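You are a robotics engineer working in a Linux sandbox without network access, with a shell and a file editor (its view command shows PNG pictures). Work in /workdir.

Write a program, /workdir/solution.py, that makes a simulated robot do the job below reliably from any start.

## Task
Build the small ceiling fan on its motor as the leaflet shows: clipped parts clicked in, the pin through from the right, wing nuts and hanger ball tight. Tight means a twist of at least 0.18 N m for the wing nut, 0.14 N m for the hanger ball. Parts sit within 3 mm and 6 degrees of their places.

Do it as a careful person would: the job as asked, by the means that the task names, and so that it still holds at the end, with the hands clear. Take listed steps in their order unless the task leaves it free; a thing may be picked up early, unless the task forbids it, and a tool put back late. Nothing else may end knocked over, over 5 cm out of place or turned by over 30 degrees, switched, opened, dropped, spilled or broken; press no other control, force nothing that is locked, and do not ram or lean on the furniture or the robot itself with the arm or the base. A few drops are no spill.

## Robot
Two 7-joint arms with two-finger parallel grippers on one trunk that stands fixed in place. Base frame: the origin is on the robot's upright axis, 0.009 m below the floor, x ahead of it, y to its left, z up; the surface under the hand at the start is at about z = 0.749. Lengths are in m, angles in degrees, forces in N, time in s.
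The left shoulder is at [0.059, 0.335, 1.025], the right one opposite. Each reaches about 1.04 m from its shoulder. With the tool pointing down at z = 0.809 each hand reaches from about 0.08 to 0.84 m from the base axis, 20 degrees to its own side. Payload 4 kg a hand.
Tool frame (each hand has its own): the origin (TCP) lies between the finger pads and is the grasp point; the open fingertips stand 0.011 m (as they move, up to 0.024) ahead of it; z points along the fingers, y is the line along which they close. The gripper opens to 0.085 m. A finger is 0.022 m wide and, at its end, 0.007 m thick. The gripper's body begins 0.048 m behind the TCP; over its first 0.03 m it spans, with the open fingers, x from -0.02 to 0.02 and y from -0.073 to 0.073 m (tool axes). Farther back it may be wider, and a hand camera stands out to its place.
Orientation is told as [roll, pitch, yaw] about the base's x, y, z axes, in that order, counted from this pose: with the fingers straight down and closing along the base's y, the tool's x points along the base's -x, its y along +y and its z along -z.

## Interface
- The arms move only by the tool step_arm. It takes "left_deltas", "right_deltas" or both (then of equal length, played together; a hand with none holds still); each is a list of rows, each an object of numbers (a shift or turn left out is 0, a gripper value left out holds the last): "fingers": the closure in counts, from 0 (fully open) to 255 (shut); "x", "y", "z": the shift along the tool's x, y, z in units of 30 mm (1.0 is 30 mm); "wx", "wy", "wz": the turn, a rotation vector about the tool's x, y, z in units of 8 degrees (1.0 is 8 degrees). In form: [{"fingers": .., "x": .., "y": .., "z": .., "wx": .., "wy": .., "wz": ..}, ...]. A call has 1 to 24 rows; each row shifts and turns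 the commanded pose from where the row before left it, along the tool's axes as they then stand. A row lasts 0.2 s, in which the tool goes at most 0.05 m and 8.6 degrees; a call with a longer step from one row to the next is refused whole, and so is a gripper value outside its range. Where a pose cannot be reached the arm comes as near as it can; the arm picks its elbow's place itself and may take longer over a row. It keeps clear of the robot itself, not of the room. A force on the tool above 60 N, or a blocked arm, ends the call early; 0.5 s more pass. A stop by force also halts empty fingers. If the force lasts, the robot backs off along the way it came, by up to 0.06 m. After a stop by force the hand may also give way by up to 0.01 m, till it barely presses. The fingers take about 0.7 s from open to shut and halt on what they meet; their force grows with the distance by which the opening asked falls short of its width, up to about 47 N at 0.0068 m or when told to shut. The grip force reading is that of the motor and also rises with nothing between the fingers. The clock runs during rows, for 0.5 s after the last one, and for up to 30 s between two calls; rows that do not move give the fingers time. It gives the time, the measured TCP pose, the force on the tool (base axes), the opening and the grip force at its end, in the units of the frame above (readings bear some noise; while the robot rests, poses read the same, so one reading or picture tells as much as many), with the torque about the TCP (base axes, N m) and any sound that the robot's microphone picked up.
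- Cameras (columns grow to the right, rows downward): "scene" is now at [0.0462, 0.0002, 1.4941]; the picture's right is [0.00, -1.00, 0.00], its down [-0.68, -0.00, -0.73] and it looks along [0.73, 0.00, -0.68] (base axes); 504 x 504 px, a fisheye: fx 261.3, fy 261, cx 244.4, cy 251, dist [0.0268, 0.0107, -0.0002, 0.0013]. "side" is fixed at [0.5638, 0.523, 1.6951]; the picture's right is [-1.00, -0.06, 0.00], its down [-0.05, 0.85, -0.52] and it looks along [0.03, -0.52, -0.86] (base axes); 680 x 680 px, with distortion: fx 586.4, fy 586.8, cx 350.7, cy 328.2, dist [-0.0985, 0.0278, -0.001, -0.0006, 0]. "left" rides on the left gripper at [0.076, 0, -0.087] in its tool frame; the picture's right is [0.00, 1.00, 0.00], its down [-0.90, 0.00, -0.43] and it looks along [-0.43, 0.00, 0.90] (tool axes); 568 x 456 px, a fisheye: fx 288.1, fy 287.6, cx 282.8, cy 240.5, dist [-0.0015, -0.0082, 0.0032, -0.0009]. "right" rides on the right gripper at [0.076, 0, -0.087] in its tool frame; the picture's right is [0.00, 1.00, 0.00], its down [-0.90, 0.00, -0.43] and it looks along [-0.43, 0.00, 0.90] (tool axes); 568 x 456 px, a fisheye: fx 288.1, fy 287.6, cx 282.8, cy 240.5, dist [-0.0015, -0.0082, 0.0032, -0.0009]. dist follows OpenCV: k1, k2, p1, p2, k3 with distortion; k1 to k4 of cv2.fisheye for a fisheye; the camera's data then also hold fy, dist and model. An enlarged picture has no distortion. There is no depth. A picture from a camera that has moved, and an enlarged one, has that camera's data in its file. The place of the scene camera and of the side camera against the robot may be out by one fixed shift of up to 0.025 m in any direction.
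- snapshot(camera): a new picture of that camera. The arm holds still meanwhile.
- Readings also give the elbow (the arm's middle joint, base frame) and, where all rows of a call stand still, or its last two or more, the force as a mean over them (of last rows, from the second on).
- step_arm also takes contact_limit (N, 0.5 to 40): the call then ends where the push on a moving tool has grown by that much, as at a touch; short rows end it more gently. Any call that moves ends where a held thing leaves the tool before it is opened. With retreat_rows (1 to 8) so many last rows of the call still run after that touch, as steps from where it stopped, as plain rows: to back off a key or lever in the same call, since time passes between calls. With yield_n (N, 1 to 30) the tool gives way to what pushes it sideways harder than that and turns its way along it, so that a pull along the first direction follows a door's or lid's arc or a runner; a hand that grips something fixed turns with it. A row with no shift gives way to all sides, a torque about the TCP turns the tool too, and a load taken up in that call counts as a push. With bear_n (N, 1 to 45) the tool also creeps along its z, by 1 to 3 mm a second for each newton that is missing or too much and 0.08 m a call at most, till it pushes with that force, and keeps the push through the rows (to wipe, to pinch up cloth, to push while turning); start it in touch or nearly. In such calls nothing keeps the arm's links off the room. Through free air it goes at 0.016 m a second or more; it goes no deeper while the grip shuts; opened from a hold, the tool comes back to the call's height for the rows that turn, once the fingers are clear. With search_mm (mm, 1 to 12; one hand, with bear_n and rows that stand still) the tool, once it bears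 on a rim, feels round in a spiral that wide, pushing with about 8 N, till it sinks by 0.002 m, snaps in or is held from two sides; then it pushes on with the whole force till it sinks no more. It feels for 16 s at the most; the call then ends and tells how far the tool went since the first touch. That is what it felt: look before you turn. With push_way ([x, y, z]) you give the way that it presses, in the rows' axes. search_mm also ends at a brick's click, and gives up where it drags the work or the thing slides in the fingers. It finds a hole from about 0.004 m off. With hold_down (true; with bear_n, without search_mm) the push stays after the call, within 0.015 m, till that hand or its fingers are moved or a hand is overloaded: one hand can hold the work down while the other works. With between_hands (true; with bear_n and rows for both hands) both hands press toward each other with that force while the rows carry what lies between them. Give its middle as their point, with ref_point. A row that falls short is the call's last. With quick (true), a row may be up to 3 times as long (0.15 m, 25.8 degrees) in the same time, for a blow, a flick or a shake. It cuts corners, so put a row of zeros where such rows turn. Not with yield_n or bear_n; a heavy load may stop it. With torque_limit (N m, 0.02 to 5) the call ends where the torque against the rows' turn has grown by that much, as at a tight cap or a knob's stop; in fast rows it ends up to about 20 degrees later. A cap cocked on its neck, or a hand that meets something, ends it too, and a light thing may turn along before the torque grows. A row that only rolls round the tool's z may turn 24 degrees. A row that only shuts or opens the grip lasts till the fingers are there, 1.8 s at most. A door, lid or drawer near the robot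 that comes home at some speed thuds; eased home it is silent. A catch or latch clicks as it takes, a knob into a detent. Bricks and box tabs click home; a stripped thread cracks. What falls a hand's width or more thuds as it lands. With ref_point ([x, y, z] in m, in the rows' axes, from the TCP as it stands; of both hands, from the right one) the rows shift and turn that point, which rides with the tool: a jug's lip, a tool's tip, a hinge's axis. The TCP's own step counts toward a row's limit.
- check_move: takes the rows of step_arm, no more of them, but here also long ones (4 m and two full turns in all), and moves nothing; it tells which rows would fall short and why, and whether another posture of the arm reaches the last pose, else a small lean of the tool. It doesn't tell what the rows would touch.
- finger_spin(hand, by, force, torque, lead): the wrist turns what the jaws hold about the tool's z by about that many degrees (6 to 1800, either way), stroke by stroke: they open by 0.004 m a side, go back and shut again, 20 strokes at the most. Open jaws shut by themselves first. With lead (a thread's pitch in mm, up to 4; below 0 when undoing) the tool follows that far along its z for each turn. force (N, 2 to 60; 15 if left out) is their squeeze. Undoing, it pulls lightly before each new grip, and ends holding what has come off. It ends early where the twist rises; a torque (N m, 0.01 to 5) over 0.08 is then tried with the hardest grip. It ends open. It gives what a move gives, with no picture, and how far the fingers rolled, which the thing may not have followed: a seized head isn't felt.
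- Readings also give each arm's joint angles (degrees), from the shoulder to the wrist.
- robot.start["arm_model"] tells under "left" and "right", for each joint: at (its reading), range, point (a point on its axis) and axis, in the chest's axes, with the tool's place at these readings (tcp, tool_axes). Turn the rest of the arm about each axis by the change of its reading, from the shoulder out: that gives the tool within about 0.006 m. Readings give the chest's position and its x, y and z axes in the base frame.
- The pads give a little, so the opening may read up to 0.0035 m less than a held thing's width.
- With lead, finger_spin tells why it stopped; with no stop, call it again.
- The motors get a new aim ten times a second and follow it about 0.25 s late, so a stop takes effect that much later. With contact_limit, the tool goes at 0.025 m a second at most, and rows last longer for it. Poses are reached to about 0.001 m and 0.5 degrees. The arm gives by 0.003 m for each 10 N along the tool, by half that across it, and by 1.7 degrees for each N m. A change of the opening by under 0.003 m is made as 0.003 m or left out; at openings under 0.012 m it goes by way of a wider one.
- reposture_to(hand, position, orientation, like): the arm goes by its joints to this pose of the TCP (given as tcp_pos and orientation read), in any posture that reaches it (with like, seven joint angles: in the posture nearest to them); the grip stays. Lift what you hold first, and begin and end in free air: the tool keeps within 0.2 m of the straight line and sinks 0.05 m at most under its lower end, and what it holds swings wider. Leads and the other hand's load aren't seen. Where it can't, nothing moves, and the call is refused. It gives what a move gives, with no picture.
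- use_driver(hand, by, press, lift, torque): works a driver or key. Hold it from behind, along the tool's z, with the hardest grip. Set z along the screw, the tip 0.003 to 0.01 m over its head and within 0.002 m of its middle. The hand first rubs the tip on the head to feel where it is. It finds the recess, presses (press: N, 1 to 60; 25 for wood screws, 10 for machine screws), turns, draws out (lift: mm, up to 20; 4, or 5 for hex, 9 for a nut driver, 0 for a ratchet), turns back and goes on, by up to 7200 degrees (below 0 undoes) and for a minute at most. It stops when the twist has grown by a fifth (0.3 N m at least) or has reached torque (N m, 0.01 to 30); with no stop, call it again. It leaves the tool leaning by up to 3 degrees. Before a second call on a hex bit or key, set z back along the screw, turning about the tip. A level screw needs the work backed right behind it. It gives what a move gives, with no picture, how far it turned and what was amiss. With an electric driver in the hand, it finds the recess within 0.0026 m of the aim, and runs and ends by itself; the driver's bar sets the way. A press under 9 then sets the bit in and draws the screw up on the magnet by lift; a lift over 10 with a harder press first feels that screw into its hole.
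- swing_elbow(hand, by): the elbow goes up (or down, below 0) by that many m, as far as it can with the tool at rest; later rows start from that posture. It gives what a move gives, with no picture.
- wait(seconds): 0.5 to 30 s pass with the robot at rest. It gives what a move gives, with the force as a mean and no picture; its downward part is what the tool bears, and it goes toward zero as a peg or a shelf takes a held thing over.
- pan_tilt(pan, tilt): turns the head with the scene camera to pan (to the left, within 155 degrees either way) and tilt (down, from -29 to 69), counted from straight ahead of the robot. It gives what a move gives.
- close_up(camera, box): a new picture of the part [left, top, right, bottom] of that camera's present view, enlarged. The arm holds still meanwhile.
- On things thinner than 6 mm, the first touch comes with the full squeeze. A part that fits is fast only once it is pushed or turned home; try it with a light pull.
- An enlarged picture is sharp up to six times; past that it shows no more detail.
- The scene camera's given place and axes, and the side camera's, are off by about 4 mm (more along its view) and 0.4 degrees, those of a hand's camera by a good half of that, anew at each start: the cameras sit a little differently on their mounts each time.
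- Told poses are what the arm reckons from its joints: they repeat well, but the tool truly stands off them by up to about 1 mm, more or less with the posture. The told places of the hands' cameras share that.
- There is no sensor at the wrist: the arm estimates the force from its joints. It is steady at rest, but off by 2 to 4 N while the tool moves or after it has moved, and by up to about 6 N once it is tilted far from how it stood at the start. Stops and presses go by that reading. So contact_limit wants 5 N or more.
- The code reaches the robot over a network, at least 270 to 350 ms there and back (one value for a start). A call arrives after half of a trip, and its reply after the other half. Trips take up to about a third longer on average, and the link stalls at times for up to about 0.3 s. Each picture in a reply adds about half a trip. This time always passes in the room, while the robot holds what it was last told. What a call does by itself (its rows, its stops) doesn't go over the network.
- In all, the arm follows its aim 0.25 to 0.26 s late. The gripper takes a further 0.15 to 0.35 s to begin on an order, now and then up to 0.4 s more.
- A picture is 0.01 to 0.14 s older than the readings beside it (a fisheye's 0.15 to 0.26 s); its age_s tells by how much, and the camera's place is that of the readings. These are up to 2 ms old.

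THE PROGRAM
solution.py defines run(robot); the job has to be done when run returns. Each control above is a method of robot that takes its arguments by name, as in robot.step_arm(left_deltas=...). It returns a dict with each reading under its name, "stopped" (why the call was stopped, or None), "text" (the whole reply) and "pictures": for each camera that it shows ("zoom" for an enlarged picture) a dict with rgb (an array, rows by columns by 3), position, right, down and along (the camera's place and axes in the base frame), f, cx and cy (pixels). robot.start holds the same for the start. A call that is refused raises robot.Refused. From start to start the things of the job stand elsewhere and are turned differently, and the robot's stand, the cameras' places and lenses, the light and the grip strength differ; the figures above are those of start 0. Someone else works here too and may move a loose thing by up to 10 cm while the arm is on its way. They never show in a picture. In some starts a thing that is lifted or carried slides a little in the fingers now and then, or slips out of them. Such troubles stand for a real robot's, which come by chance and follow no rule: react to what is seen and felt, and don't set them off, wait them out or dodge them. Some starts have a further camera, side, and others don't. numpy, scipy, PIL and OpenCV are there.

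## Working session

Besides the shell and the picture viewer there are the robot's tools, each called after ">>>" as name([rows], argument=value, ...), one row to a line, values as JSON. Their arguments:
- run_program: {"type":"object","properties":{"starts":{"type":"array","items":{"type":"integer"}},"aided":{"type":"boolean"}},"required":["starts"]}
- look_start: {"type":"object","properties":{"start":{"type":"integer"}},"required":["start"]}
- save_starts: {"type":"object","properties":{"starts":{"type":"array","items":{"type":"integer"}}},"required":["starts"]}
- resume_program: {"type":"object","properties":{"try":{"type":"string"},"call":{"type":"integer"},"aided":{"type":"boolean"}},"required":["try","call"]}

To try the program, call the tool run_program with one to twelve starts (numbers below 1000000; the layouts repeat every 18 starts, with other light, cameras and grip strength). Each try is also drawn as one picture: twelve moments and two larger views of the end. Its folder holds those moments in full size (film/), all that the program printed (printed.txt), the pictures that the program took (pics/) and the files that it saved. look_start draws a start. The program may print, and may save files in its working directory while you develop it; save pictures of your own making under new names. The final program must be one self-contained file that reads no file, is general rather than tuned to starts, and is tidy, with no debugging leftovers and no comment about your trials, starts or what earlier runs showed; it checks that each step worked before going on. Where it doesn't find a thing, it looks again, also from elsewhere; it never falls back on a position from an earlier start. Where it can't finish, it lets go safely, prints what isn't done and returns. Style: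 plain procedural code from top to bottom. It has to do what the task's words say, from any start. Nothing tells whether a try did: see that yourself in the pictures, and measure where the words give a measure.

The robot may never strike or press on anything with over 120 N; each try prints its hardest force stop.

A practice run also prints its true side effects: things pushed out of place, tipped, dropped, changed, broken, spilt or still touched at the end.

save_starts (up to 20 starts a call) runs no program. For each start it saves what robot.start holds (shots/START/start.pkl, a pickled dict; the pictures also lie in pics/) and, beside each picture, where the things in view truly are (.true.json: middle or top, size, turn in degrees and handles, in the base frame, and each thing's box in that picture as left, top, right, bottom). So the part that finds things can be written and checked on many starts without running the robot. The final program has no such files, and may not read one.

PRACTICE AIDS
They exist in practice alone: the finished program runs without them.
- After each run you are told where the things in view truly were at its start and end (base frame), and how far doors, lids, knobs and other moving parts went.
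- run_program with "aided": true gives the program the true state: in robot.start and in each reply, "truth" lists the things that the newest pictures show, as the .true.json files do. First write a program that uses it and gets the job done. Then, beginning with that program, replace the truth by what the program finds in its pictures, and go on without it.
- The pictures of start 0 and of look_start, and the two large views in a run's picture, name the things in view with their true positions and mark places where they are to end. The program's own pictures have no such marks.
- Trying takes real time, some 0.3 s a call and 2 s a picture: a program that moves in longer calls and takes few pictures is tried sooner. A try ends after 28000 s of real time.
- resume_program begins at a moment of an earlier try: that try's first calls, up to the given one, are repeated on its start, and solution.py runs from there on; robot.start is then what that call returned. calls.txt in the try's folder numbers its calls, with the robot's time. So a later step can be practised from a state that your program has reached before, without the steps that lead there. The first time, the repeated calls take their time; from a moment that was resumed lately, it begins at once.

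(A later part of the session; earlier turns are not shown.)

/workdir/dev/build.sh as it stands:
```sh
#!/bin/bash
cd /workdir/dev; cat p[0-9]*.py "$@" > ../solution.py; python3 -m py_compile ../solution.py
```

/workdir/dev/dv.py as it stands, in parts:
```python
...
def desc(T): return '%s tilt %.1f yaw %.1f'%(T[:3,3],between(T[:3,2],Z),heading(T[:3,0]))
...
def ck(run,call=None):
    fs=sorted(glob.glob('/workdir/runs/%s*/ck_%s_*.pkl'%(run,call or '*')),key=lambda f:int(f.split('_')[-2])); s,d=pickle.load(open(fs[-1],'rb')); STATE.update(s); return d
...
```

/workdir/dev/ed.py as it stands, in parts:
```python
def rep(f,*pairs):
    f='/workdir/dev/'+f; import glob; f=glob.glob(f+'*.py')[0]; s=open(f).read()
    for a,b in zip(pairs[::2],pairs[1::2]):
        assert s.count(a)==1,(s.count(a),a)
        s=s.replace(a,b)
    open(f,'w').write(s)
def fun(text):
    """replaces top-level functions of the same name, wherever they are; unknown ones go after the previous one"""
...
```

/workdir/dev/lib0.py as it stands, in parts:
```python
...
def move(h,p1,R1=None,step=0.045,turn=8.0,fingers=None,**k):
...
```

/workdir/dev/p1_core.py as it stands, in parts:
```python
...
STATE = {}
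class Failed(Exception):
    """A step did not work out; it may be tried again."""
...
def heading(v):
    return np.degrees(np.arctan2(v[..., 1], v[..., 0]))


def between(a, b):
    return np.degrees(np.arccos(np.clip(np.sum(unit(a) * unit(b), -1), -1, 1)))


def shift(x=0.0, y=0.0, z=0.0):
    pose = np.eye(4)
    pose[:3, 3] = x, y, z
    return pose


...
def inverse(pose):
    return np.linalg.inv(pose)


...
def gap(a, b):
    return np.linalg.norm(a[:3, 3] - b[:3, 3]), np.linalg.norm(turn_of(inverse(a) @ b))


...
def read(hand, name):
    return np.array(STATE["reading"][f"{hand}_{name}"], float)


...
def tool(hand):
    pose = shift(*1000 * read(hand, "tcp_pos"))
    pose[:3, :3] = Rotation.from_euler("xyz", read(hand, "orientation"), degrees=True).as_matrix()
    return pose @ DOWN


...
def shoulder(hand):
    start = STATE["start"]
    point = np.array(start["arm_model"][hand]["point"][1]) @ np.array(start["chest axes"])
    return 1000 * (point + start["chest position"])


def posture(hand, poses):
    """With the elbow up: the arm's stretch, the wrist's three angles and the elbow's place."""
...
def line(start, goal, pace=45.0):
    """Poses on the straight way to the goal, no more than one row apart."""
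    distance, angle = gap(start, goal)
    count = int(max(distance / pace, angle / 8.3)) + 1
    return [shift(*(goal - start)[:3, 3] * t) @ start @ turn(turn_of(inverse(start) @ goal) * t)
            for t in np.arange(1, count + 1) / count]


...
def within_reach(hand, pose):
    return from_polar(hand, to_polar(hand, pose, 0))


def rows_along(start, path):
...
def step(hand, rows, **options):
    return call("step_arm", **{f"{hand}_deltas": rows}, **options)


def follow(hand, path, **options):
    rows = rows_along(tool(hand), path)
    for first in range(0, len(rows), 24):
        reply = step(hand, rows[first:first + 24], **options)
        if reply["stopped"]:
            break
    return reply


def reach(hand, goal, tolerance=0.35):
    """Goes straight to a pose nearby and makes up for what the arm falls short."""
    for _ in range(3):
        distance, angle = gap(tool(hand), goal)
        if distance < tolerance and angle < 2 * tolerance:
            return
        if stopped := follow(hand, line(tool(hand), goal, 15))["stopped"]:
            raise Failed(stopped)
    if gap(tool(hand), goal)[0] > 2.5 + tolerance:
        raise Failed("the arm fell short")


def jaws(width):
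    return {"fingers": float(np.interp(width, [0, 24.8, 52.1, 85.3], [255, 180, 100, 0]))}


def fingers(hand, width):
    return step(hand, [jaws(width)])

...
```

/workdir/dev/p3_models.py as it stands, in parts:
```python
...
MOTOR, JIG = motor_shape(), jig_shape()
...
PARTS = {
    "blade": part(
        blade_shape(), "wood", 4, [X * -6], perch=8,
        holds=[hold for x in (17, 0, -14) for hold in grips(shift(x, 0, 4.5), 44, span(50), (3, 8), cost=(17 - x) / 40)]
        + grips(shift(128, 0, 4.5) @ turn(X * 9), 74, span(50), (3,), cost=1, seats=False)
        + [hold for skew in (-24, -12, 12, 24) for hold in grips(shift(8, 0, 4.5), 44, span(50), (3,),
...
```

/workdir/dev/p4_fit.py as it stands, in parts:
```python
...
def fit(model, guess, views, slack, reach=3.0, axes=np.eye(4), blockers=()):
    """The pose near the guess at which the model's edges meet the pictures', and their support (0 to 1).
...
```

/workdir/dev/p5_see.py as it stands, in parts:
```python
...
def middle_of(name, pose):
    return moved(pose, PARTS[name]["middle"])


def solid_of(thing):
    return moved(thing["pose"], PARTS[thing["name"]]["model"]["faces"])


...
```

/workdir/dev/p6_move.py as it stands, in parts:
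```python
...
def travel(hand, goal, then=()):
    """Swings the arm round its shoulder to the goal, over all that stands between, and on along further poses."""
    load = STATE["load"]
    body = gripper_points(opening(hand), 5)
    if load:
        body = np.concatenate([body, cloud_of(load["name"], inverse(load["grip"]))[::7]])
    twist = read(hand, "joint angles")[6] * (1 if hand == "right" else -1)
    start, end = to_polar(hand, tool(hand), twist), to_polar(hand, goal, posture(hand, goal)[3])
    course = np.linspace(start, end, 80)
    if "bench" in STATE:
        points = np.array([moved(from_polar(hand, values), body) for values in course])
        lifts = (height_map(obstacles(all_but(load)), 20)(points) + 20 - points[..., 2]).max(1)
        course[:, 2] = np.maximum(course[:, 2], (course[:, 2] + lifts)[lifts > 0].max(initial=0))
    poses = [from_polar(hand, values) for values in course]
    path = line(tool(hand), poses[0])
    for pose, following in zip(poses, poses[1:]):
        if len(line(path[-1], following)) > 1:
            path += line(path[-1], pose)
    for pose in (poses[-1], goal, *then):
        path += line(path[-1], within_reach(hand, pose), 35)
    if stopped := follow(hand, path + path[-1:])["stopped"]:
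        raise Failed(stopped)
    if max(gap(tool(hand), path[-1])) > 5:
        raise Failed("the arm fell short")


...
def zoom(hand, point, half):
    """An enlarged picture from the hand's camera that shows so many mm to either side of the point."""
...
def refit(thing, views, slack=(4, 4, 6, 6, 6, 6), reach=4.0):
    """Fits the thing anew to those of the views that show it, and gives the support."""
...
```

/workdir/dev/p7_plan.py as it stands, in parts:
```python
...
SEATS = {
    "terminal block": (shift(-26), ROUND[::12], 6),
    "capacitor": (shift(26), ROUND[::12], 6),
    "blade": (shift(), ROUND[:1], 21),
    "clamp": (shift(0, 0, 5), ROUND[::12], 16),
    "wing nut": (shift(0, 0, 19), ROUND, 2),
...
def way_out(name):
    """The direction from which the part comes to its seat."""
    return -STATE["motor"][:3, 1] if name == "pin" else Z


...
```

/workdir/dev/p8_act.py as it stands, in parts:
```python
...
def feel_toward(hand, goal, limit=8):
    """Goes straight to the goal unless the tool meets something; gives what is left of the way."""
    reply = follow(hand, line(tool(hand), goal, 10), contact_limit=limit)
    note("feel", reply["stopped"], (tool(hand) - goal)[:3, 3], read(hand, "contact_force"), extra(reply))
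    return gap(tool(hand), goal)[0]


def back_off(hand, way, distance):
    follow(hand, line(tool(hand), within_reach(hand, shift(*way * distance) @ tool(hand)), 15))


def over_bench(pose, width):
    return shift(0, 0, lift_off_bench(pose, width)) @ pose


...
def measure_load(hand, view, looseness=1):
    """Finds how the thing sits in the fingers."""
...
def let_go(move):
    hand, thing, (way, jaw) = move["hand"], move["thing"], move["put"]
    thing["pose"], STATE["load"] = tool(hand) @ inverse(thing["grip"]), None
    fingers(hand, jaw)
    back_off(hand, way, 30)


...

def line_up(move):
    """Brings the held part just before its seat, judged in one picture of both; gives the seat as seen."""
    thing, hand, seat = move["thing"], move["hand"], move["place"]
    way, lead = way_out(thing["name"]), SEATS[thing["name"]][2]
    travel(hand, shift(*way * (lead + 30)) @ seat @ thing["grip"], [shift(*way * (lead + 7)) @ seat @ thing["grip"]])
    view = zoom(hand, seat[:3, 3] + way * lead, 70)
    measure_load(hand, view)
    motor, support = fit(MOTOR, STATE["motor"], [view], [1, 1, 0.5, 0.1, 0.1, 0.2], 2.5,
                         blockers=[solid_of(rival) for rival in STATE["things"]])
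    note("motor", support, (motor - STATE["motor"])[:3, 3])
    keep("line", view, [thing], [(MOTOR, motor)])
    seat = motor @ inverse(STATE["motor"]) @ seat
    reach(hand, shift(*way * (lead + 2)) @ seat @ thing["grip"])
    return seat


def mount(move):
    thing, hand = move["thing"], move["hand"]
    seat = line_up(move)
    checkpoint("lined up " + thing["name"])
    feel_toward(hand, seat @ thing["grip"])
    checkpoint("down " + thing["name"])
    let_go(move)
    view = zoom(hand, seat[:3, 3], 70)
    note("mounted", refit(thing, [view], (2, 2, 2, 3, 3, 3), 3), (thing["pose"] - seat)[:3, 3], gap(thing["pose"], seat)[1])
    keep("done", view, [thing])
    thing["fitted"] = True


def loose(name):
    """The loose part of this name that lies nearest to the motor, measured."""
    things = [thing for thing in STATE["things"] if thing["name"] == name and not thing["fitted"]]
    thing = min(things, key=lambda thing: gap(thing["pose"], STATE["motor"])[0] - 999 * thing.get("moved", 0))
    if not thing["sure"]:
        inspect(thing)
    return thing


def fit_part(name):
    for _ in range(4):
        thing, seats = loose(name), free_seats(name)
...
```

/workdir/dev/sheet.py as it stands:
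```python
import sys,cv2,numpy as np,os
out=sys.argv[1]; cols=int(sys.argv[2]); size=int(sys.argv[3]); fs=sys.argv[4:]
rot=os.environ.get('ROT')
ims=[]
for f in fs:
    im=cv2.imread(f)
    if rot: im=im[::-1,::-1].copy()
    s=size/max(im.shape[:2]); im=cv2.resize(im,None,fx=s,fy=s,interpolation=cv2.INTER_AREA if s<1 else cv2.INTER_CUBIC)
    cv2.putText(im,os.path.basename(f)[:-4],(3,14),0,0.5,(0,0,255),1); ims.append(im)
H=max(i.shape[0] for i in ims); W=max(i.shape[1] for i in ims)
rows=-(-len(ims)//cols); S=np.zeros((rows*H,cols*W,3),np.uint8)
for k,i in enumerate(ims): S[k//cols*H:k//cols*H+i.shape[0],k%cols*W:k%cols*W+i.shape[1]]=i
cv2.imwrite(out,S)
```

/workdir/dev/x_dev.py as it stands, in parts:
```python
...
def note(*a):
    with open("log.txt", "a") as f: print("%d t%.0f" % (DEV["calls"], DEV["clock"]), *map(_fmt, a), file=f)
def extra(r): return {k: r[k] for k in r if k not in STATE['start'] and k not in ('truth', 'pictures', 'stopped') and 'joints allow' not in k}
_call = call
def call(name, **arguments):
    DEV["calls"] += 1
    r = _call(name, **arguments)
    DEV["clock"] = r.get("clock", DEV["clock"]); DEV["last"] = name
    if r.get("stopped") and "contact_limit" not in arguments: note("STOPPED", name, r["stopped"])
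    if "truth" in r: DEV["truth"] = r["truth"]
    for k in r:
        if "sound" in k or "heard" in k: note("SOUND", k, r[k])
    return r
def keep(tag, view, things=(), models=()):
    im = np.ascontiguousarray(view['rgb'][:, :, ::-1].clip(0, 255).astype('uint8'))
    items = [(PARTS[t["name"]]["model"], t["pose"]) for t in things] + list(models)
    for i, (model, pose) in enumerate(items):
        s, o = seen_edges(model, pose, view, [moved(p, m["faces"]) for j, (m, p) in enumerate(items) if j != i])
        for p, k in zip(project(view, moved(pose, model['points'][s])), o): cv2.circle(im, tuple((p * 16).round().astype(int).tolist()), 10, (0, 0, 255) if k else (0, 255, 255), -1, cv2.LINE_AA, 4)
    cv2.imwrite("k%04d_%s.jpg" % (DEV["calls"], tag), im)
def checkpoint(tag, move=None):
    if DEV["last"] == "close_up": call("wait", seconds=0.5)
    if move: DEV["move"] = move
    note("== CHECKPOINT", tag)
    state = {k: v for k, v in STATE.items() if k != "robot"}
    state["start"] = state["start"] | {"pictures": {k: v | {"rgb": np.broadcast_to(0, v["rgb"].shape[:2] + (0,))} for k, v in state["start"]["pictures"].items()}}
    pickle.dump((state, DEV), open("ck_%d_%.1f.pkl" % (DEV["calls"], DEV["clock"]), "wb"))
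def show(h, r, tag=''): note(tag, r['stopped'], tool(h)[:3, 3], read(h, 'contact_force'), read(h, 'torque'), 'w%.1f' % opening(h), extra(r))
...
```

```bash
cd /workdir/dev; head -2 ../runs/013*/calls.txt; tail -2 ../runs/013*/calls.txt; python3 - <<'E'
from ed import *
fun('''
def call(name, **arguments):
    reply = getattr(STATE["robot"], name)(**arguments)
    if "left_tcp_pos" in reply:
        STATE["reading"] = reply
    STATE["heard"] = STATE.get("heard", "") + reply.get("heard", "")
    return reply
''')
fun('''
def line_up(move):
    """Brings the held part just before its seat, judged in one picture of both; gives the seat as seen."""
    thing, hand, seat = move["thing"], move["hand"], move["place"]
    way, lead = way_out(thing["name"]), SEATS[thing["name"]][2]
    travel(hand, shift(*way * (lead + 30)) @ seat @ thing["grip"], [shift(*way * (lead + 7)) @ seat @ thing["grip"]])
    view = zoom(hand, seat[:3, 3] + way * lead, 70)
    measure_load(hand, view)
    motor, support = fit(MOTOR, STATE["motor"], [view], [1, 1, 0.5, 0.1, 0.1, 0.2], 2.5,
                         blockers=[solid_of(rival) for rival in STATE["things"]])
    note("motor", support, (motor - STATE["motor"])[:3, 3])
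    keep("line", view, [thing], [(MOTOR, motor)])
    seat = motor @ inverse(STATE["motor"]) @ seat
    reach(hand, shift(*way * (lead + 2)) @ seat @ thing["grip"])
    return seat


def bear(hand, way, force, **options):
    """Pushes against the given direction with this force."""
    reply = step(hand, [{}] * 6, bear_n=force, push_way=(-way @ tool(hand)[:3, :3]).tolist(), **options)
    show(hand, reply, "bear")
    return reply


def click_home(hand):
    for force in (18, 32, 45):
        if "snap" not in STATE["heard"]:
            bear(hand, Z, force)
    return "snap" in STATE["heard"]


def mount(move):
    thing, hand = move["thing"], move["hand"]
    move["seat"] = seat = line_up(move)
    STATE["heard"] = ""
    checkpoint("lined up " + thing["name"])
    feel_toward(hand, seat @ thing["grip"])
    checkpoint("down " + thing["name"])
    if thing["name"] in ("capacitor", "terminal block"):
        click_home(hand)
    let_go(move)
    view = zoom(hand, seat[:3, 3], 70)
    note("mounted", refit(thing, [view], (2, 2, 2, 3, 3, 3), 3), (thing["pose"] - seat)[:3, 3], gap(thing["pose"], seat)[1])
    keep("done", view, [thing])
    thing["fitted"] = True
''')
rep('x_dev',"and 'joints allow' not in k}","and 'joints allow' not in k and 'mean force' not in k}")
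E
cat > e3.py <<'E'
def experiment():
    for name in ["capacitor"]+["blade"]*4+["clamp"]*4+["wing nut"]:
        fit_part(name); checkpoint("fitted "+name)
E
./build.sh x_dev.py e3.py
```

```text
1 5.5 s step_arm
2 10.1 s step_arm
220 432.1 s close_up
221 433.7 s wait
```

>>> resume_program(try="013_start2", call=156)

```text
start 2: the program ran to its end; ended at 398 s after 43 calls; force stops 0; side effects: none; picture: runs/014_start2/film.png
truly, at the start (base frame, m): small blade middle [0.486, 0.409, 0.763], turned 88.0 degrees; blade clamp middle [0.744, -0.178, 0.762], turned -1.0 degrees; small blade middle [0.576, 0.406, 0.763], turned 88.0 degrees; blade clamp middle [0.734, -0.234, 0.762], turned 3.0 degrees; small blade middle [0.619, 0.252, 0.75], turned -2.0 degrees; blade clamp middle [0.735, -0.286, 0.762], turned -2.0 degrees; small blade middle [0.837, 0.4, 0.751], turned 56.0 degrees; blade clamp middle [0.737, -0.354, 0.762], turned -4.0 degrees; short downrod middle [0.584, -0.174, 0.813], turned -92.0 degrees; clevis pin middle [0.64, -0.197, 0.751], turned 74.0 degrees; yoke cover middle [0.477, -0.191, 0.773], turned -74.0 degrees; ceiling canopy middle [0.471, -0.348, 0.762], turned -35.0 degrees; wing nut middle [0.762, 0.041, 0.752], turned -177.0 degrees; wing nut middle [0.666, -0.184, 0.752], turned 146.0 degrees; wing nut middle [0.643, -0.265, 0.752], turned -91.0 degrees; wing nut middle [0.661, -0.383, 0.754], turned 15.0 degrees
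truly, at the end (base frame, m): small blade middle [0.486, 0.409, 0.763], turned 88.0 degrees; blade clamp middle [0.744, -0.178, 0.762], turned -1.0 degrees; small blade middle [0.576, 0.406, 0.763], turned 88.0 degrees; blade clamp middle [0.734, -0.234, 0.762], turned 3.0 degrees; small blade middle [0.619, 0.252, 0.75], turned -2.0 degrees; blade clamp middle [0.735, -0.286, 0.762], turned -2.0 degrees; small blade middle [0.837, 0.4, 0.751], turned 56.0 degrees; blade clamp middle [0.737, -0.354, 0.762], turned -4.0 degrees; short downrod middle [0.584, -0.174, 0.813], turned -92.0 degrees; clevis pin middle [0.64, -0.197, 0.751], turned 74.0 degrees; yoke cover middle [0.477, -0.191, 0.773], turned -74.0 degrees; ceiling canopy middle [0.471, -0.348, 0.762], turned -35.0 degrees; wing nut middle [0.762, 0.041, 0.752], turned -177.0 degrees; wing nut middle [0.666, -0.184, 0.752], turned 146.0 degrees; wing nut middle [0.643, -0.265, 0.752], turned -91.0 degrees; wing nut middle [0.661, -0.383, 0.754], turned 15.0 degrees
```

```bash
cd /workdir; W=200 ./L | grep -v "CHECKPOINT \(lined\|down\|picked\) [bc]"
```

```text
156 t323 resumed 0.40 /workdir/runs/013_start2/ck_156_322.9.pkl
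163 t334 inspect capacitor 0.88 0.48 [ 0.37  0.59 -0.65] low -0.53
166 t338 top capacitor 0.03 0.63
169 t344 top capacitor 0.21 0.58
169 t344 plan capacitor {hand:right cost:11.29 legs:2 take:([0. 0. 1.] 40.00) put:([0. 0. 1.] 40.00)}
173 t351 pick capacitor right lean 30.00 support 0.55 shift [ 0.64 -0.25 -0.01]
175 t354 feel None [-0.44  0.36 -0.27] [-0.5  4.1  1.3] {}
176 t356 shut 26.00 26.00 37.0
179 t358 load 0.50 [-0.31 -0.27 -0.21] [-0.08  0.13 -0.49]
183 t369 feel None [-0.24  0.02  0.21] [-0.6  2.7  0.1] {}
187 t373 set down 0.52 (0.28 0.36)
188 t375 == CHECKPOINT set down capacitor
195 t389 inspect capacitor 0.95 0.54 [-0.3   0.89 -0.6 ] low -0.84
198 t394 top capacitor 0.03 0.66
199 t398 Traceback (most recent call last):
  File "solution.py", line 1450, in run
    globals().get("experiment", assemble)()
    ~~~~~~~~~~~~~~~~~~~~~~~~~~~~~~~~~~~~~^^
  File "solution.py", line 1456, in experiment
    fit_part(name); checkpoint("fitted "+name)
    ~~~~~~~~^^^^^^
  File "solution.py", line 1351, in fit_part
    thing, seats = loose(name), free_seats(name)
                   ~~~~~^^^^^^
  File "solution.py", line 1345, in loose
    inspect(thing)
    ~~~~~~~^^^^^^^
  File "solution.py", line 1052, in inspect
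    find_top(thing, hand)
    ~~~~~~~~^^^^^^^^^^^^^
  File "solution.py", line 1065, in find_top
    view = look(hand, top[:3, 3], 230, 30, unit(normal + 1.1 * Z))
  File "solution.py", line 942, in look
    travel(hand, pose)
    ~~~~~~^^^^^^^^^^^^
  File "solution.py", line 881, in travel
    raise Failed("the arm fell short")
<run_path>.Failed: the arm fell short

199 t398 real time 43.70 cpu 2.72
```

```bash
cd /workdir; python3 dev/sheet.py my/a.png 4 400 runs/014*/k0179* runs/014*/k0187* runs/014*/k0195*; ls runs/014*/film; cat > /tmp/t.py <<'E'
exec(open('/workdir/dev/dv.py').read())
d=ck('014'); m=d['move']; print(desc(m['place']),desc(m['thing']['pose']),STATE['reading']['right_joint angles'])
E
python3 /tmp/t.py
```

```text
00_305s.png
01_321s.png
02_321s.png
03_338s.png
04_338s.png
05_357s.png
06_357s.png
07_377s.png
08_377s.png
09_398s.png
10_398s.png
11_398s.png
[469.05 110.83 751.2 ] tilt 90.0 yaw 157.2 [469.25 110.83 751.39] tilt 90.1 yaw -76.6 [18.3, 72.8, -61.4, 48.5, 29.1, 86.3, 99.6]
```

View /workdir/my/a.png

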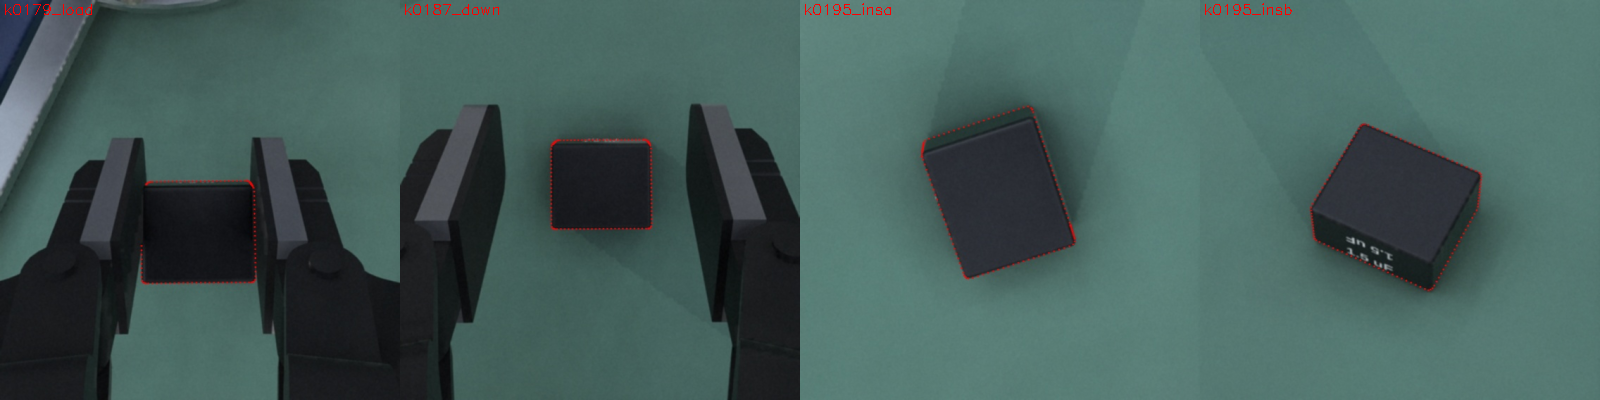

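View /workdir/runs/014_start2/film.png

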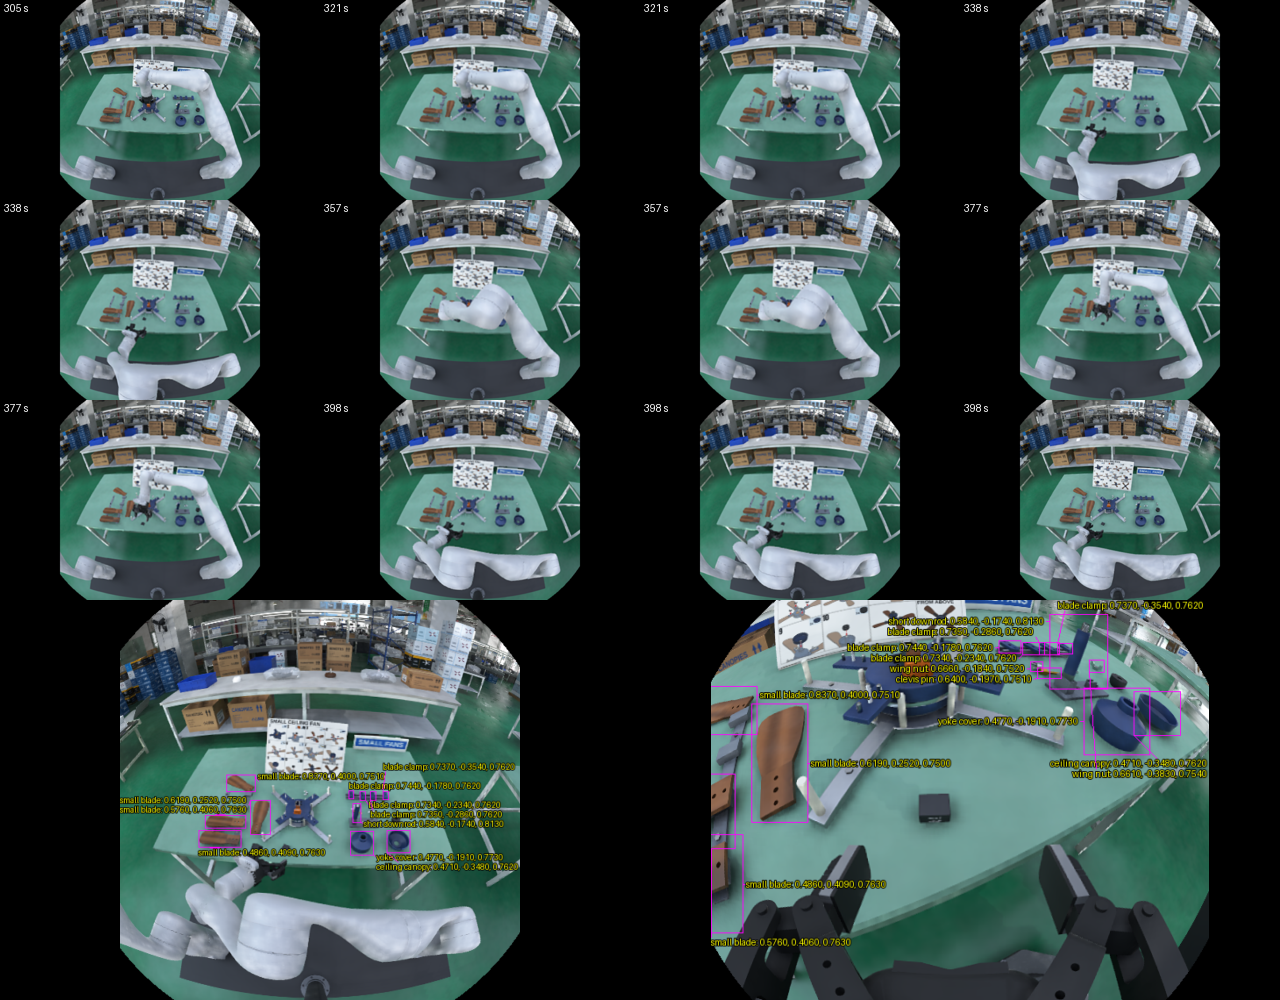

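```bash
cd /workdir/dev; python3 - <<'E'
from ed import *
fun('''
def strain(hand, poses):
    """0 for an easy pose, more near the joints' ends or across the trunk, infinite out of reach."""
    stretch, roll, bend, twist, elbow = posture(hand, poses)
    inward = heading(elbow - shoulder(hand)) * (1 if hand == "right" else -1)
    shares = np.array([(stretch - 690) / 40, (340 - stretch) / 60, (bend - 98) / 15, (35 - bend) / 20,
                       (abs(roll) - 110) / 45, (abs(twist) - 135) / 33, (inward - 38) / 16])
    return np.where(shares.max(0) > 1, np.inf, np.sum(np.maximum(shares, 0) ** 2, 0))
''')
fun('''
def set_down(move):
    thing, hand, (way, _) = move["thing"], move["hand"], move["put"]
    pose = over_bench(move["place"] @ thing["grip"], move["width"])
    travel(hand, shift(0, 0, 40) @ pose, [shift(0, 0, 8) @ pose])
    feel_toward(hand, pose)
    let_go(move)
    thing["pose"] = move["place"]
    view = zoom(hand, middle_of(thing["name"], thing["pose"]), 25 + PARTS[thing["name"]]["radius"])
    support = refit(thing, [view], (2, 2, 0.4, 1, 1, 3), 3)
    note("set down", support, gap(thing["pose"], move["place"]))
    keep("down", view, [thing])
    thing["sure"] = support > 0.4 and gap(thing["pose"], move["place"])[0] < 3
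    back_off(hand, way, 40)
''')
E
./build.sh x_dev.py e3.py
```

```text
(no output)
```

>>> resume_program(try="013_start2", call=156)

```text
start 2: the program ran to its end; ended at 842 s after 325 calls; force stops 0; side effects: none; picture: runs/015_start2/film.png
truly, at the start (base frame, m): small blade middle [0.486, 0.409, 0.763], turned 88.0 degrees; blade clamp middle [0.744, -0.178, 0.762], turned -1.0 degrees; small blade middle [0.576, 0.406, 0.763], turned 88.0 degrees; blade clamp middle [0.734, -0.234, 0.762], turned 3.0 degrees; small blade middle [0.619, 0.252, 0.75], turned -2.0 degrees; blade clamp middle [0.735, -0.286, 0.762], turned -2.0 degrees; small blade middle [0.837, 0.4, 0.751], turned 56.0 degrees; blade clamp middle [0.737, -0.354, 0.762], turned -4.0 degrees; short downrod middle [0.584, -0.174, 0.813], turned -92.0 degrees; clevis pin middle [0.64, -0.197, 0.751], turned 74.0 degrees; yoke cover middle [0.477, -0.191, 0.773], turned -74.0 degrees; ceiling canopy middle [0.471, -0.348, 0.762], turned -35.0 degrees; wing nut middle [0.762, 0.041, 0.752], turned -177.0 degrees; wing nut middle [0.666, -0.184, 0.752], turned 146.0 degrees; wing nut middle [0.643, -0.265, 0.752], turned -91.0 degrees; wing nut middle [0.661, -0.383, 0.754], turned 15.0 degrees
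truly, at the end (base frame, m): small blade middle [0.514, -0.035, 0.8], turned -138.0 degrees; blade clamp middle [0.687, 0.007, 0.806], turned -48.0 degrees; small blade middle [0.524, 0.184, 0.8], turned 133.0 degrees; blade clamp middle [0.566, 0.012, 0.806], turned 42.0 degrees; small blade middle [0.742, 0.176, 0.8], turned 44.0 degrees; blade clamp middle [0.571, 0.133, 0.806], turned -47.0 degrees; small blade middle [0.734, -0.044, 0.8], turned -48.0 degrees; blade clamp middle [0.692, 0.129, 0.806], turned 43.0 degrees; short downrod middle [0.584, -0.174, 0.813], turned -92.0 degrees; clevis pin middle [0.64, -0.197, 0.751], turned 74.0 degrees; yoke cover middle [0.477, -0.191, 0.773], turned -74.0 degrees; ceiling canopy middle [0.471, -0.348, 0.762], turned -35.0 degrees; wing nut middle [0.762, 0.041, 0.752], turned -177.0 degrees; wing nut middle [0.666, -0.184, 0.752], turned 146.0 degrees; wing nut middle [0.643, -0.265, 0.752], turned -91.0 degrees; wing nut middle [0.661, -0.383, 0.754], turned 15.0 degrees
```

```bash
cd /workdir; W=200 ./L | grep -v "CHECKPOINT \(lined up\|down\|picked\) [bc]"
```

```text
156 t323 resumed 0.40 /workdir/runs/013_start2/ck_156_322.9.pkl
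163 t335 inspect capacitor 0.83 0.44 [ 0.12  0.38 -1.  ] low -0.83
166 t340 top capacitor 0.22 0.57
170 t350 top capacitor 0.02 0.48
170 t350 plan capacitor {hand:left cost:12.31 legs:2 take:([0. 0. 1.] 33.00) put:([0. 0. 1.] 40.00)}
177 t371 pick capacitor left lean 0.00 support 0.65 shift [-0.08 -0.12  0.  ]
181 t376 feel None [-0.05  0.47 -0.95] [-0.2  0.5  0.2] {}
182 t378 shut 26.00 26.00 37.7
185 t380 load 0.62 [ 0.15  0.36 -0.08] [ 0.33 -0.21  0.46]
188 t388 feel None [-0.05 -0.26 -0.21] [-0.5  0.2  1.3] {}
192 t392 set down 0.60 (1.22 0.53)
193 t394 == CHECKPOINT set down capacitor
193 t394 plan capacitor {hand:left cost:8.14 legs:1 take:([0. 0. 1.] 40.00) put:([0. 0. 1.] 40.00)}
197 t399 pick capacitor left lean 40.00 support 0.63 shift [ 0.13 -0.56 -0.16]
201 t404 feel None [-0.03  0.05 -0.04] [-0.5  0.3  1.5] {}
202 t406 shut 26.00 26.00 36.4
205 t408 load 0.58 [-0.24  0.59  0.1 ] [ 0.04  0.51 -0.04]
209 t417 load 0.30 [-0.12 -0.12 -0.09] [-0.22  0.42 -0.25]
209 t417 motor 0.59 [1.01 0.03 0.  ]
213 t422 feel stopped in row 1 (left hand): the force on the tool changed by as much as was asked; the commanded pose now lies on the row's line, as far along as the tool got [-0.09  0.04  2.52] [ 0.8
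214 t424 bear None [633.5  70.9 825.2] [-5.1  1.2 17.9] [ 0.14 -0.21  0.12] w26.0 {}
215 t426 bear None [633.  71. 825.] [-9.7  2.4 33.3] [ 0.19 -0.32  0.11] w26.0 {}
216 t428 bear None [632.9  71.  824.7] [-12.9   3.3  45. ] [ 0.25 -0.45  0.1 ] w26.0 {}
220 t433 mounted 0.44 [-0.28 -0.34  2.61] 1.65
221 t435 == CHECKPOINT fitted capacitor
228 t447 inspect blade 1.17 0.68 [ 0.27 -0.17 -0.03] low -0.38
228 t447 plan blade {hand:left cost:4.47 legs:1 take:([0. 0. 1.] 58.00) put:([0. 0. 1.] 58.00)}
232 t455 pick blade left lean 7.09 support 0.70 shift [0.39 0.32 0.02]
236 t460 feel None [0.44 1.03 0.04] [ 0.1  0.1 -0.4] {}
237 t462 shut 44.00 44 36.5
240 t464 load 0.69 [ 0.14 -0.    0.17] [0.73 0.39 0.43]
244 t471 load 0.66 [ 0.12 -0.11  0.12] [ 0.11 -0.1   0.03]
244 t471 motor 0.57 [ 0.94 -0.29 -0.2 ]
248 t476 feel None [-0.15  0.32  0.27] [ 0.6 -0.5  0.5] {}
252 t480 mounted 0.73 [0.07 0.32 0.51] 0.54
253 t482 == CHECKPOINT fitted blade
260 t494 inspect blade 1.14 0.65 [-0.19  0.04 -0.35] low 9.86
260 t494 plan blade {hand:left cost:3.10 legs:1 take:([0. 0. 1.] 58.00) put:([0. 0. 1.] 58.00)}
264 t501 pick blade left lean 10.01 support 0.61 shift [0.33 0.27 0.07]
267 t505 feel None [-0.37 -0.25 -0.91] [-0.7  0.3  0.2] {}
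268 t507 shut 44.00 44 36.0
271 t509 load 0.50 [-0.53  0.86 -0.65] [-0.39 -0.81 -0.03]
275 t516 load 0.51 [-0.16 -0.17 -0.19] [ 0.03  1.76 -0.26]
275 t516 motor 0.67 [0.58 0.48 0.21]
279 t521 feel None [0.4  0.16 1.18] [-1.5 -0.6  3.9] {}
283 t525 mounted 0.67 [0.43 0.29 0.01] 0.35
284 t527 == CHECKPOINT fitted blade
291 t538 inspect blade 1.13 0.65 [ 0.22  0.13 -1.88] low 9.79
291 t538 plan blade {hand:left cost:3.34 legs:1 take:([0. 0. 1.] 58.00) put:([0. 0. 1.] 58.00)}
295 t546 pick blade left lean 10.10 support 0.57 shift [-0.32  0.23  0.09]
297 t549 feel None [-0.29 -0.34 -0.36] [-0.3  1.1  0.3] {}
298 t551 shut 44.00 44 37.0
301 t553 load 0.53 [ 0.14  0.78 -0.19] [ 0.04 -1.45  0.2 ]
306 t563 load 0.53 [-0.23 -0.31 -0.17] [-0.07 -0.04 -0.08]
306 t563 motor 0.66 [0.74 0.02 0.2 ]
310 t568 feel None [-0.01  0.18  1.09] [0.9 1.1 1.4] {}
314 t573 mounted 0.69 [-0.28  0.37 -0.  ] 0.86
315 t574 == CHECKPOINT fitted blade
322 t588 inspect blade 1.12 0.64 [ 0.31 -0.34 -0.71] low -1.01
322 t588 plan blade {hand:left cost:4.50 legs:1 take:([0. 0. 1.] 58.00) put:([0. 0. 1.] 58.00)}
326 t596 pick blade left lean 11.33 support 0.65 shift [ 0.33 -0.23  0.17]
329 t601 feel None [-0.49 -0.75 -1.48] [ 0.2  0.7 -0.1] {}
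330 t603 shut 44.00 44 36.4
333 t605 load 0.66 [ 0.13  0.25 -0.4 ] [ 0.15 -0.1  -0.05]
337 t613 load 0.65 [-0.04  0.05 -0.1 ] [-0.03 -0.2   0.05]
337 t613 motor 0.40 [ 0.32  0.14 -0.03]
341 t618 feel None [-0.05 -0.46 -0.03] [-0.2  0.6 -0.1] {}
345 t623 mounted 0.71 [-0.01 -0.56  0.27] 0.54
346 t624 == CHECKPOINT fitted blade
353 t634 inspect clamp 0.94 0.50 [-0.11 -0.5  -1.11] low 13.00
353 t634 plan clamp {hand:right cost:4.27 legs:1 take:([0. 0. 1.] 64.00) put:([0. 0. 1.] 64.00)}
360 t654 pick clamp right lean 5.00 support 0.46 shift [ 0.04 -0.27  0.17]
364 t659 feel None [-0.88 -0.73 -0.35] [0.3 3.  0.9] {}
365 t661 shut 49.20 50 36.8
368 t664 load 0.49 [ 0.28 -0.68 -0.31] [-0.29 -0.32  0.4 ]
372 t670 load 0.59 [-0.23  0.   -0.22] [-0.01  0.28  0.06]
372 t670 motor 0.27 [0.22 0.42 0.06]
376 t676 feel None [ 0.13 -0.02  0.32] [ 1.   2.7 -0.2] {}
380 t680 mounted 0.58 [0.41 0.15 0.45] 0.50
381 t682 == CHECKPOINT fitted clamp
388 t692 inspect clamp 0.93 0.49 [ 0.01  0.51 -1.08] low 13.60
388 t692 plan clamp {hand:right cost:4.36 legs:1 take:([0. 0. 1.] 64.00) put:([0. 0. 1.] 64.00)}
393 t703 pick clamp right lean 5.00 support 0.49 shift [ 1.   -0.48  0.09]
395 t706 feel None [ 0.5  -0.02  0.35] [0.3 3.6 0.9] {}
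396 t708 shut 49.20 50 36.6
399 t711 load 0.50 [ 0.22  0.16 -0.07] [ 0.05  0.12 -0.11]
403 t717 load 0.52 [ 0.86 -0.18  0.54] [-0.26 -0.84  0.32]
403 t717 motor 0.47 [ 0.75 -0.26  0.07]
407 t722 feel None [0.05 0.44 0.38] [0.6 3.2 0.9] {}
411 t727 mounted 0.61 [0.4  0.28 0.22] 0.76
412 t728 == CHECKPOINT fitted clamp
419 t740 inspect clamp 0.91 0.47 [ 0.06  0.06 -0.72] low 13.43
419 t740 plan clamp {hand:right cost:4.78 legs:1 take:([0. 0. 1.] 64.00) put:([0. 0. 1.] 64.00)}
423 t747 pick clamp right lean 5.00 support 0.45 shift [ 0.06 -0.85  0.15]
425 t750 feel None [-0.2  -0.03 -0.35] [-0.3  4.  -0.3] {}
426 t752 shut 49.20 50 36.7
429 t755 load 0.47 [ 0.17 -0.79 -0.04] [-0.1  -0.84  0.21]
433 t762 load 0.59 [-0.42  0.09 -0.32] [0.08 0.19 0.02]
433 t762 motor 0.34 [0.66 0.53 0.1 ]
437 t768 feel None [ 0.3  -0.12  0.21] [0.2 3.1 1.9] {}
441 t772 mounted 0.65 [0.64 0.26 0.39] 0.58
442 t774 == CHECKPOINT fitted clamp
449 t786 inspect clamp 0.94 0.50 [ 0.11 -0.15 -0.54] low 13.52
449 t786 plan clamp {hand:right cost:5.22 legs:1 take:([0. 0. 1.] 36.00) put:([0. 0. 1.] 36.00)}
453 t793 pick clamp right lean 20.00 support 0.59 shift [ 0.21 -0.06  0.1 ]
455 t797 feel None [ 0.18  0.36 -0.95] [0.2 5.1 1.1] {}
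456 t798 shut 21.20 22 36.9
459 t801 load 0.53 [-0.25 -0.33 -0.19] [-0.06 -0.76 -0.84]
463 t808 load 0.34 [-0.   -0.21 -0.03] [-0.11 -0.43 -0.21]
463 t808 motor 0.27 [ 0.25  0.32 -0.07]
467 t813 feel None [0.1  0.09 0.49] [-0.3  3.5  2.7] {}
471 t818 mounted 0.64 [ 0.3  -0.35  0.51] 0.58
472 t820 == CHECKPOINT fitted clamp
479 t832 inspect wing nut 0.80 0.42 [ 0.23  0.04 -0.04] low 0.04
479 t832 plan wing nut {hand:left cost:10.04 legs:2 take:([0. 0. 1.] 45.00) put:([0. 0. 1.] 45.00)}
481 t842 Traceback (most recent call last):
  File "solution.py", line 1454, in run
    globals().get("experiment", assemble)()
    ~~~~~~~~~~~~~~~~~~~~~~~~~~~~~~~~~~~~~^^
  File "solution.py", line 1460, in experiment
    fit_part(name); checkpoint("fitted "+name)
    ~~~~~~~~^^^^^^
  File "solution.py", line 1360, in fit_part
    pick(move)
    ~~~~^^^^^^
  File "solution.py", line 1237, in pick
    park(other(hand))
    ~~~~^^^^^^^^^^^^^
  File "solution.py", line 889, in park
    travel(hand, goal)
    ~~~~~~^^^^^^^^^^^^
  File "solution.py", line 882, in travel
    raise Failed("the arm fell short")
<run_path>.Failed: the arm fell short

481 t842 real time 334.47 cpu 11.59
```

```bash
cd /workdir; cat > /tmp/t.py <<'E'
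exec(open('/workdir/dev/dv.py').read())
for c in (346,369,381,400,412,430,442,460,472):
    ck('015',c); print(c,[ (read(h,'joint angles').round(),np.round(posture(h,tool(h))[:4])) for h in ('right',)])
print(STATE['start']['arm_model']['right']['range'])
E
python3 /tmp/t.py; python3 dev/sheet.py my/a.png 3 500 runs/015*/film/11* runs/015*/k0209_line* runs/015*/k0220* runs/015*/k0372_line* runs/015*/k0463_line* runs/015*/k0479_insb*
```

```text
346 [(array([-92.,  19., -27.,  87.,   9.,  76.,  -8.]), array([530.,   0.,  75.,   0.]))]
369 [(array([ -1.,  73., -49.,  35.,  42.,  80.,  64.]), array([699.,   5.,  75.,  79.]))]
381 [(array([ 17.,  66., -38.,  39.,  34.,  76.,   3.]), array([694.,   2.,  73.,  16.]))]
400 [(array([   9.,   65.,   -5.,   41.,    9.,   74., -101.]), array([ 690.,   -5.,   75., -100.]))]
412 [(array([ 31.,  51., -13.,  65.,  18.,  66., -94.]), array([624.,  -6.,  65., -87.]))]
430 [(array([-13.,  70., -49.,  45.,  42.,  77.,  70.]), array([679.,   5.,  71.,  88.]))]
442 [(array([ 30.,  63., -40.,  46.,  37.,  74., -14.]), array([678.,   0.,  70.,   1.]))]
460 [(array([-12.,  52., -19.,  77.,  27.,  35., -21.]), array([576.,  -1.,  32.,  -3.]))]
472 [(array([ 25.,  63., -32.,  45.,  31.,  55.,  -6.]), array([680.,   3.,  53.,   8.]))]
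[[-175.0, 175.0], [-126.0, 126.0], [-175.0, 175.0], [2.0, 145.0], [-175.0, 175.0], [-117.0, 117.0], [-175.0, 175.0]]
```

View /workdir/my/a.png

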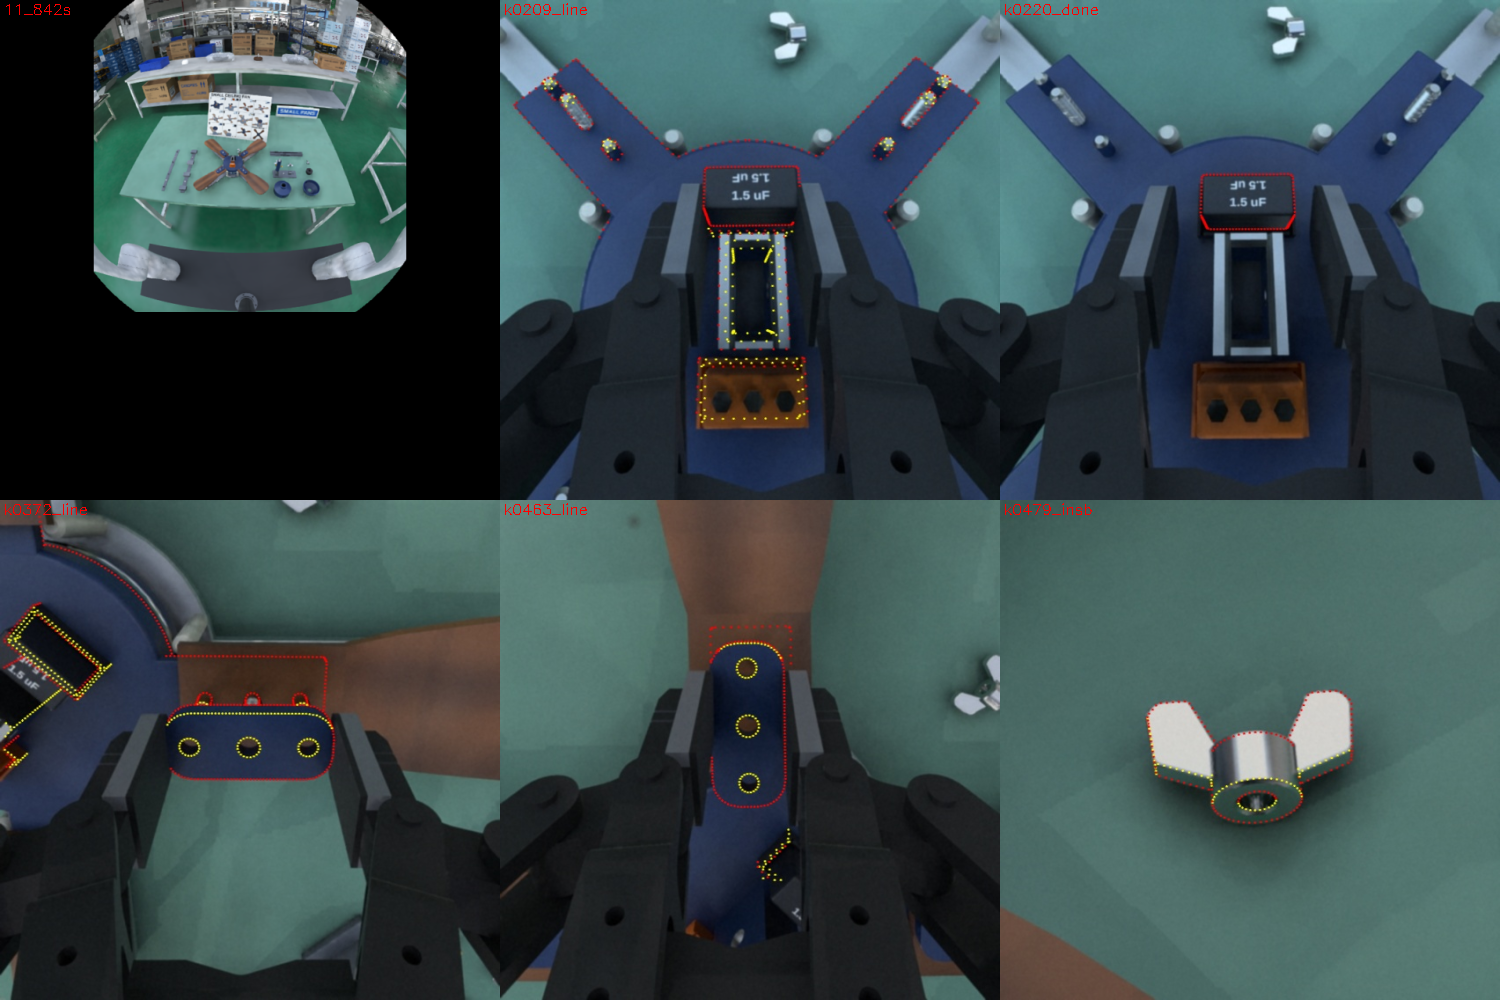

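```bash
cd /workdir/dev; python3 - <<'E'
from ed import *
rep('p6',"""    for pose in (poses[-1], goal, *then):
        path += line(path[-1], within_reach(hand, pose), 35)
    if stopped := follow(hand, path + path[-1:])["stopped"]:
        raise Failed(stopped)
    if max(gap(tool(hand), path[-1])) > 5:
        raise Failed("the arm fell short")
""","""    glide(hand, path + poses[-1:], 15)
    glide(hand, [within_reach(hand, pose) for pose in (poses[-1], goal, *then)], 5)
""")
fun('''
def follow(hand, path, **options):
    rows = rows_along(tool(hand), path)
    for first in range(0, len(rows), 24):
        reply = step(hand, rows[first:first + 24], **options)
        if reply["stopped"]:
            break
    return reply


def glide(hand, waypoints, tolerance, pace=45.0):
    """Goes through free air by way of these poses."""
    path = [pose for start, end in zip([tool(hand)] + waypoints, waypoints) for pose in line(start, end, pace)]
    if stopped := follow(hand, path)["stopped"]:
        raise Failed(stopped)
    if max(gap(tool(hand), path[-1])) > tolerance:
        note("short", gap(tool(hand), path[-1]), read(hand, "joint angles"), posture(hand, path[-1])[:4])
        raise Failed("the arm fell short")


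def reach(hand, goal, tolerance=0.35):
    """Goes straight to a pose nearby and makes up for what the arm falls short."""
    for _ in range(3):
        distance, angle = gap(tool(hand), goal)
        if distance > tolerance or angle > 2 * tolerance:
            glide(hand, [goal], 4, 15)
''')
E
cat > e3.py <<'E'
def mount(move):
    thing, h = move["thing"], move["hand"]
    move["seat"] = seat = line_up(move)
    checkpoint("lined up " + thing["name"])
    feel_toward(h, shift(0,0,-8)@seat @ thing["grip"])
    def z(): return (inverse(STATE["motor"])@tool(h)@inverse(thing["grip"]))[:3,3]
    note("nut at", z(), "lean", between(tool(h)[:3,2],-Z), read(h,"joint angles"))
    view=zoom(h,seat[:3,3],35); measure_load(h,view)
    checkpoint("down")
def experiment():
    fit_part("wing nut")
E
./build.sh x_dev.py e3.py
```

```text
(no output)
```

>>> resume_program(try="015_start2", call=472)

```text
start 2: the program ran to its end; ended at 824 s after 0 calls; force stops 0; side effects: none; picture: runs/016_start2/film.png
truly, at the start (base frame, m): small blade middle [0.486, 0.409, 0.763], turned 88.0 degrees; blade clamp middle [0.744, -0.178, 0.762], turned -1.0 degrees; small blade middle [0.576, 0.406, 0.763], turned 88.0 degrees; blade clamp middle [0.734, -0.234, 0.762], turned 3.0 degrees; small blade middle [0.619, 0.252, 0.75], turned -2.0 degrees; blade clamp middle [0.735, -0.286, 0.762], turned -2.0 degrees; small blade middle [0.837, 0.4, 0.751], turned 56.0 degrees; blade clamp middle [0.737, -0.354, 0.762], turned -4.0 degrees; short downrod middle [0.584, -0.174, 0.813], turned -92.0 degrees; clevis pin middle [0.64, -0.197, 0.751], turned 74.0 degrees; yoke cover middle [0.477, -0.191, 0.773], turned -74.0 degrees; ceiling canopy middle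 [0.471, -0.348, 0.762], turned -35.0 degrees; wing nut middle [0.762, 0.041, 0.752], turned -177.0 degrees; wing nut middle [0.666, -0.184, 0.752], turned 146.0 degrees; wing nut middle [0.643, -0.265, 0.752], turned -91.0 degrees; wing nut middle [0.661, -0.383, 0.754], turned 15.0 degrees
truly, at the end (base frame, m): small blade middle [0.486, 0.409, 0.763], turned 88.0 degrees; blade clamp middle [0.687, 0.007, 0.801], turned -47.0 degrees; small blade middle [0.563, 0.409, 0.761], turned 76.0 degrees; blade clamp middle [0.566, 0.012, 0.801], turned 44.0 degrees; small blade middle [0.622, 0.234, 0.75], turned 1.0 degrees; blade clamp middle [0.57, 0.133, 0.801], turned -48.0 degrees; small blade middle [0.837, 0.4, 0.751], turned 56.0 degrees; blade clamp middle [0.692, 0.129, 0.801], turned 43.0 degrees; short downrod middle [0.584, -0.174, 0.813], turned -92.0 degrees; clevis pin middle [0.64, -0.197, 0.751], turned 74.0 degrees; yoke cover middle [0.477, -0.191, 0.773], turned -74.0 degrees; ceiling canopy middle [0.471, -0.348, 0.762], turned -35.0 degrees; wing nut middle [0.762, 0.041, 0.752], turned -177.0 degrees; wing nut middle [0.666, -0.184, 0.752], turned 146.0 degrees; wing nut middle [0.643, -0.265, 0.752], turned -91.0 degrees; wing nut middle [0.661, -0.383, 0.754], turned 15.0 degrees
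```

```bash
cd /workdir; W=330 ./L
```

```text
0 t0 Traceback (most recent call last):
  File "solution.py", line 1455, in run
    STATE.update(best[2], robot=robot, reading=robot.start); DEV.update(best[3]); note("resumed", best[0], best[1])
                 ~~~~^^^
TypeError: 'NoneType' object is not subscriptable

0 t0 real time 0.00 cpu 0.97
```

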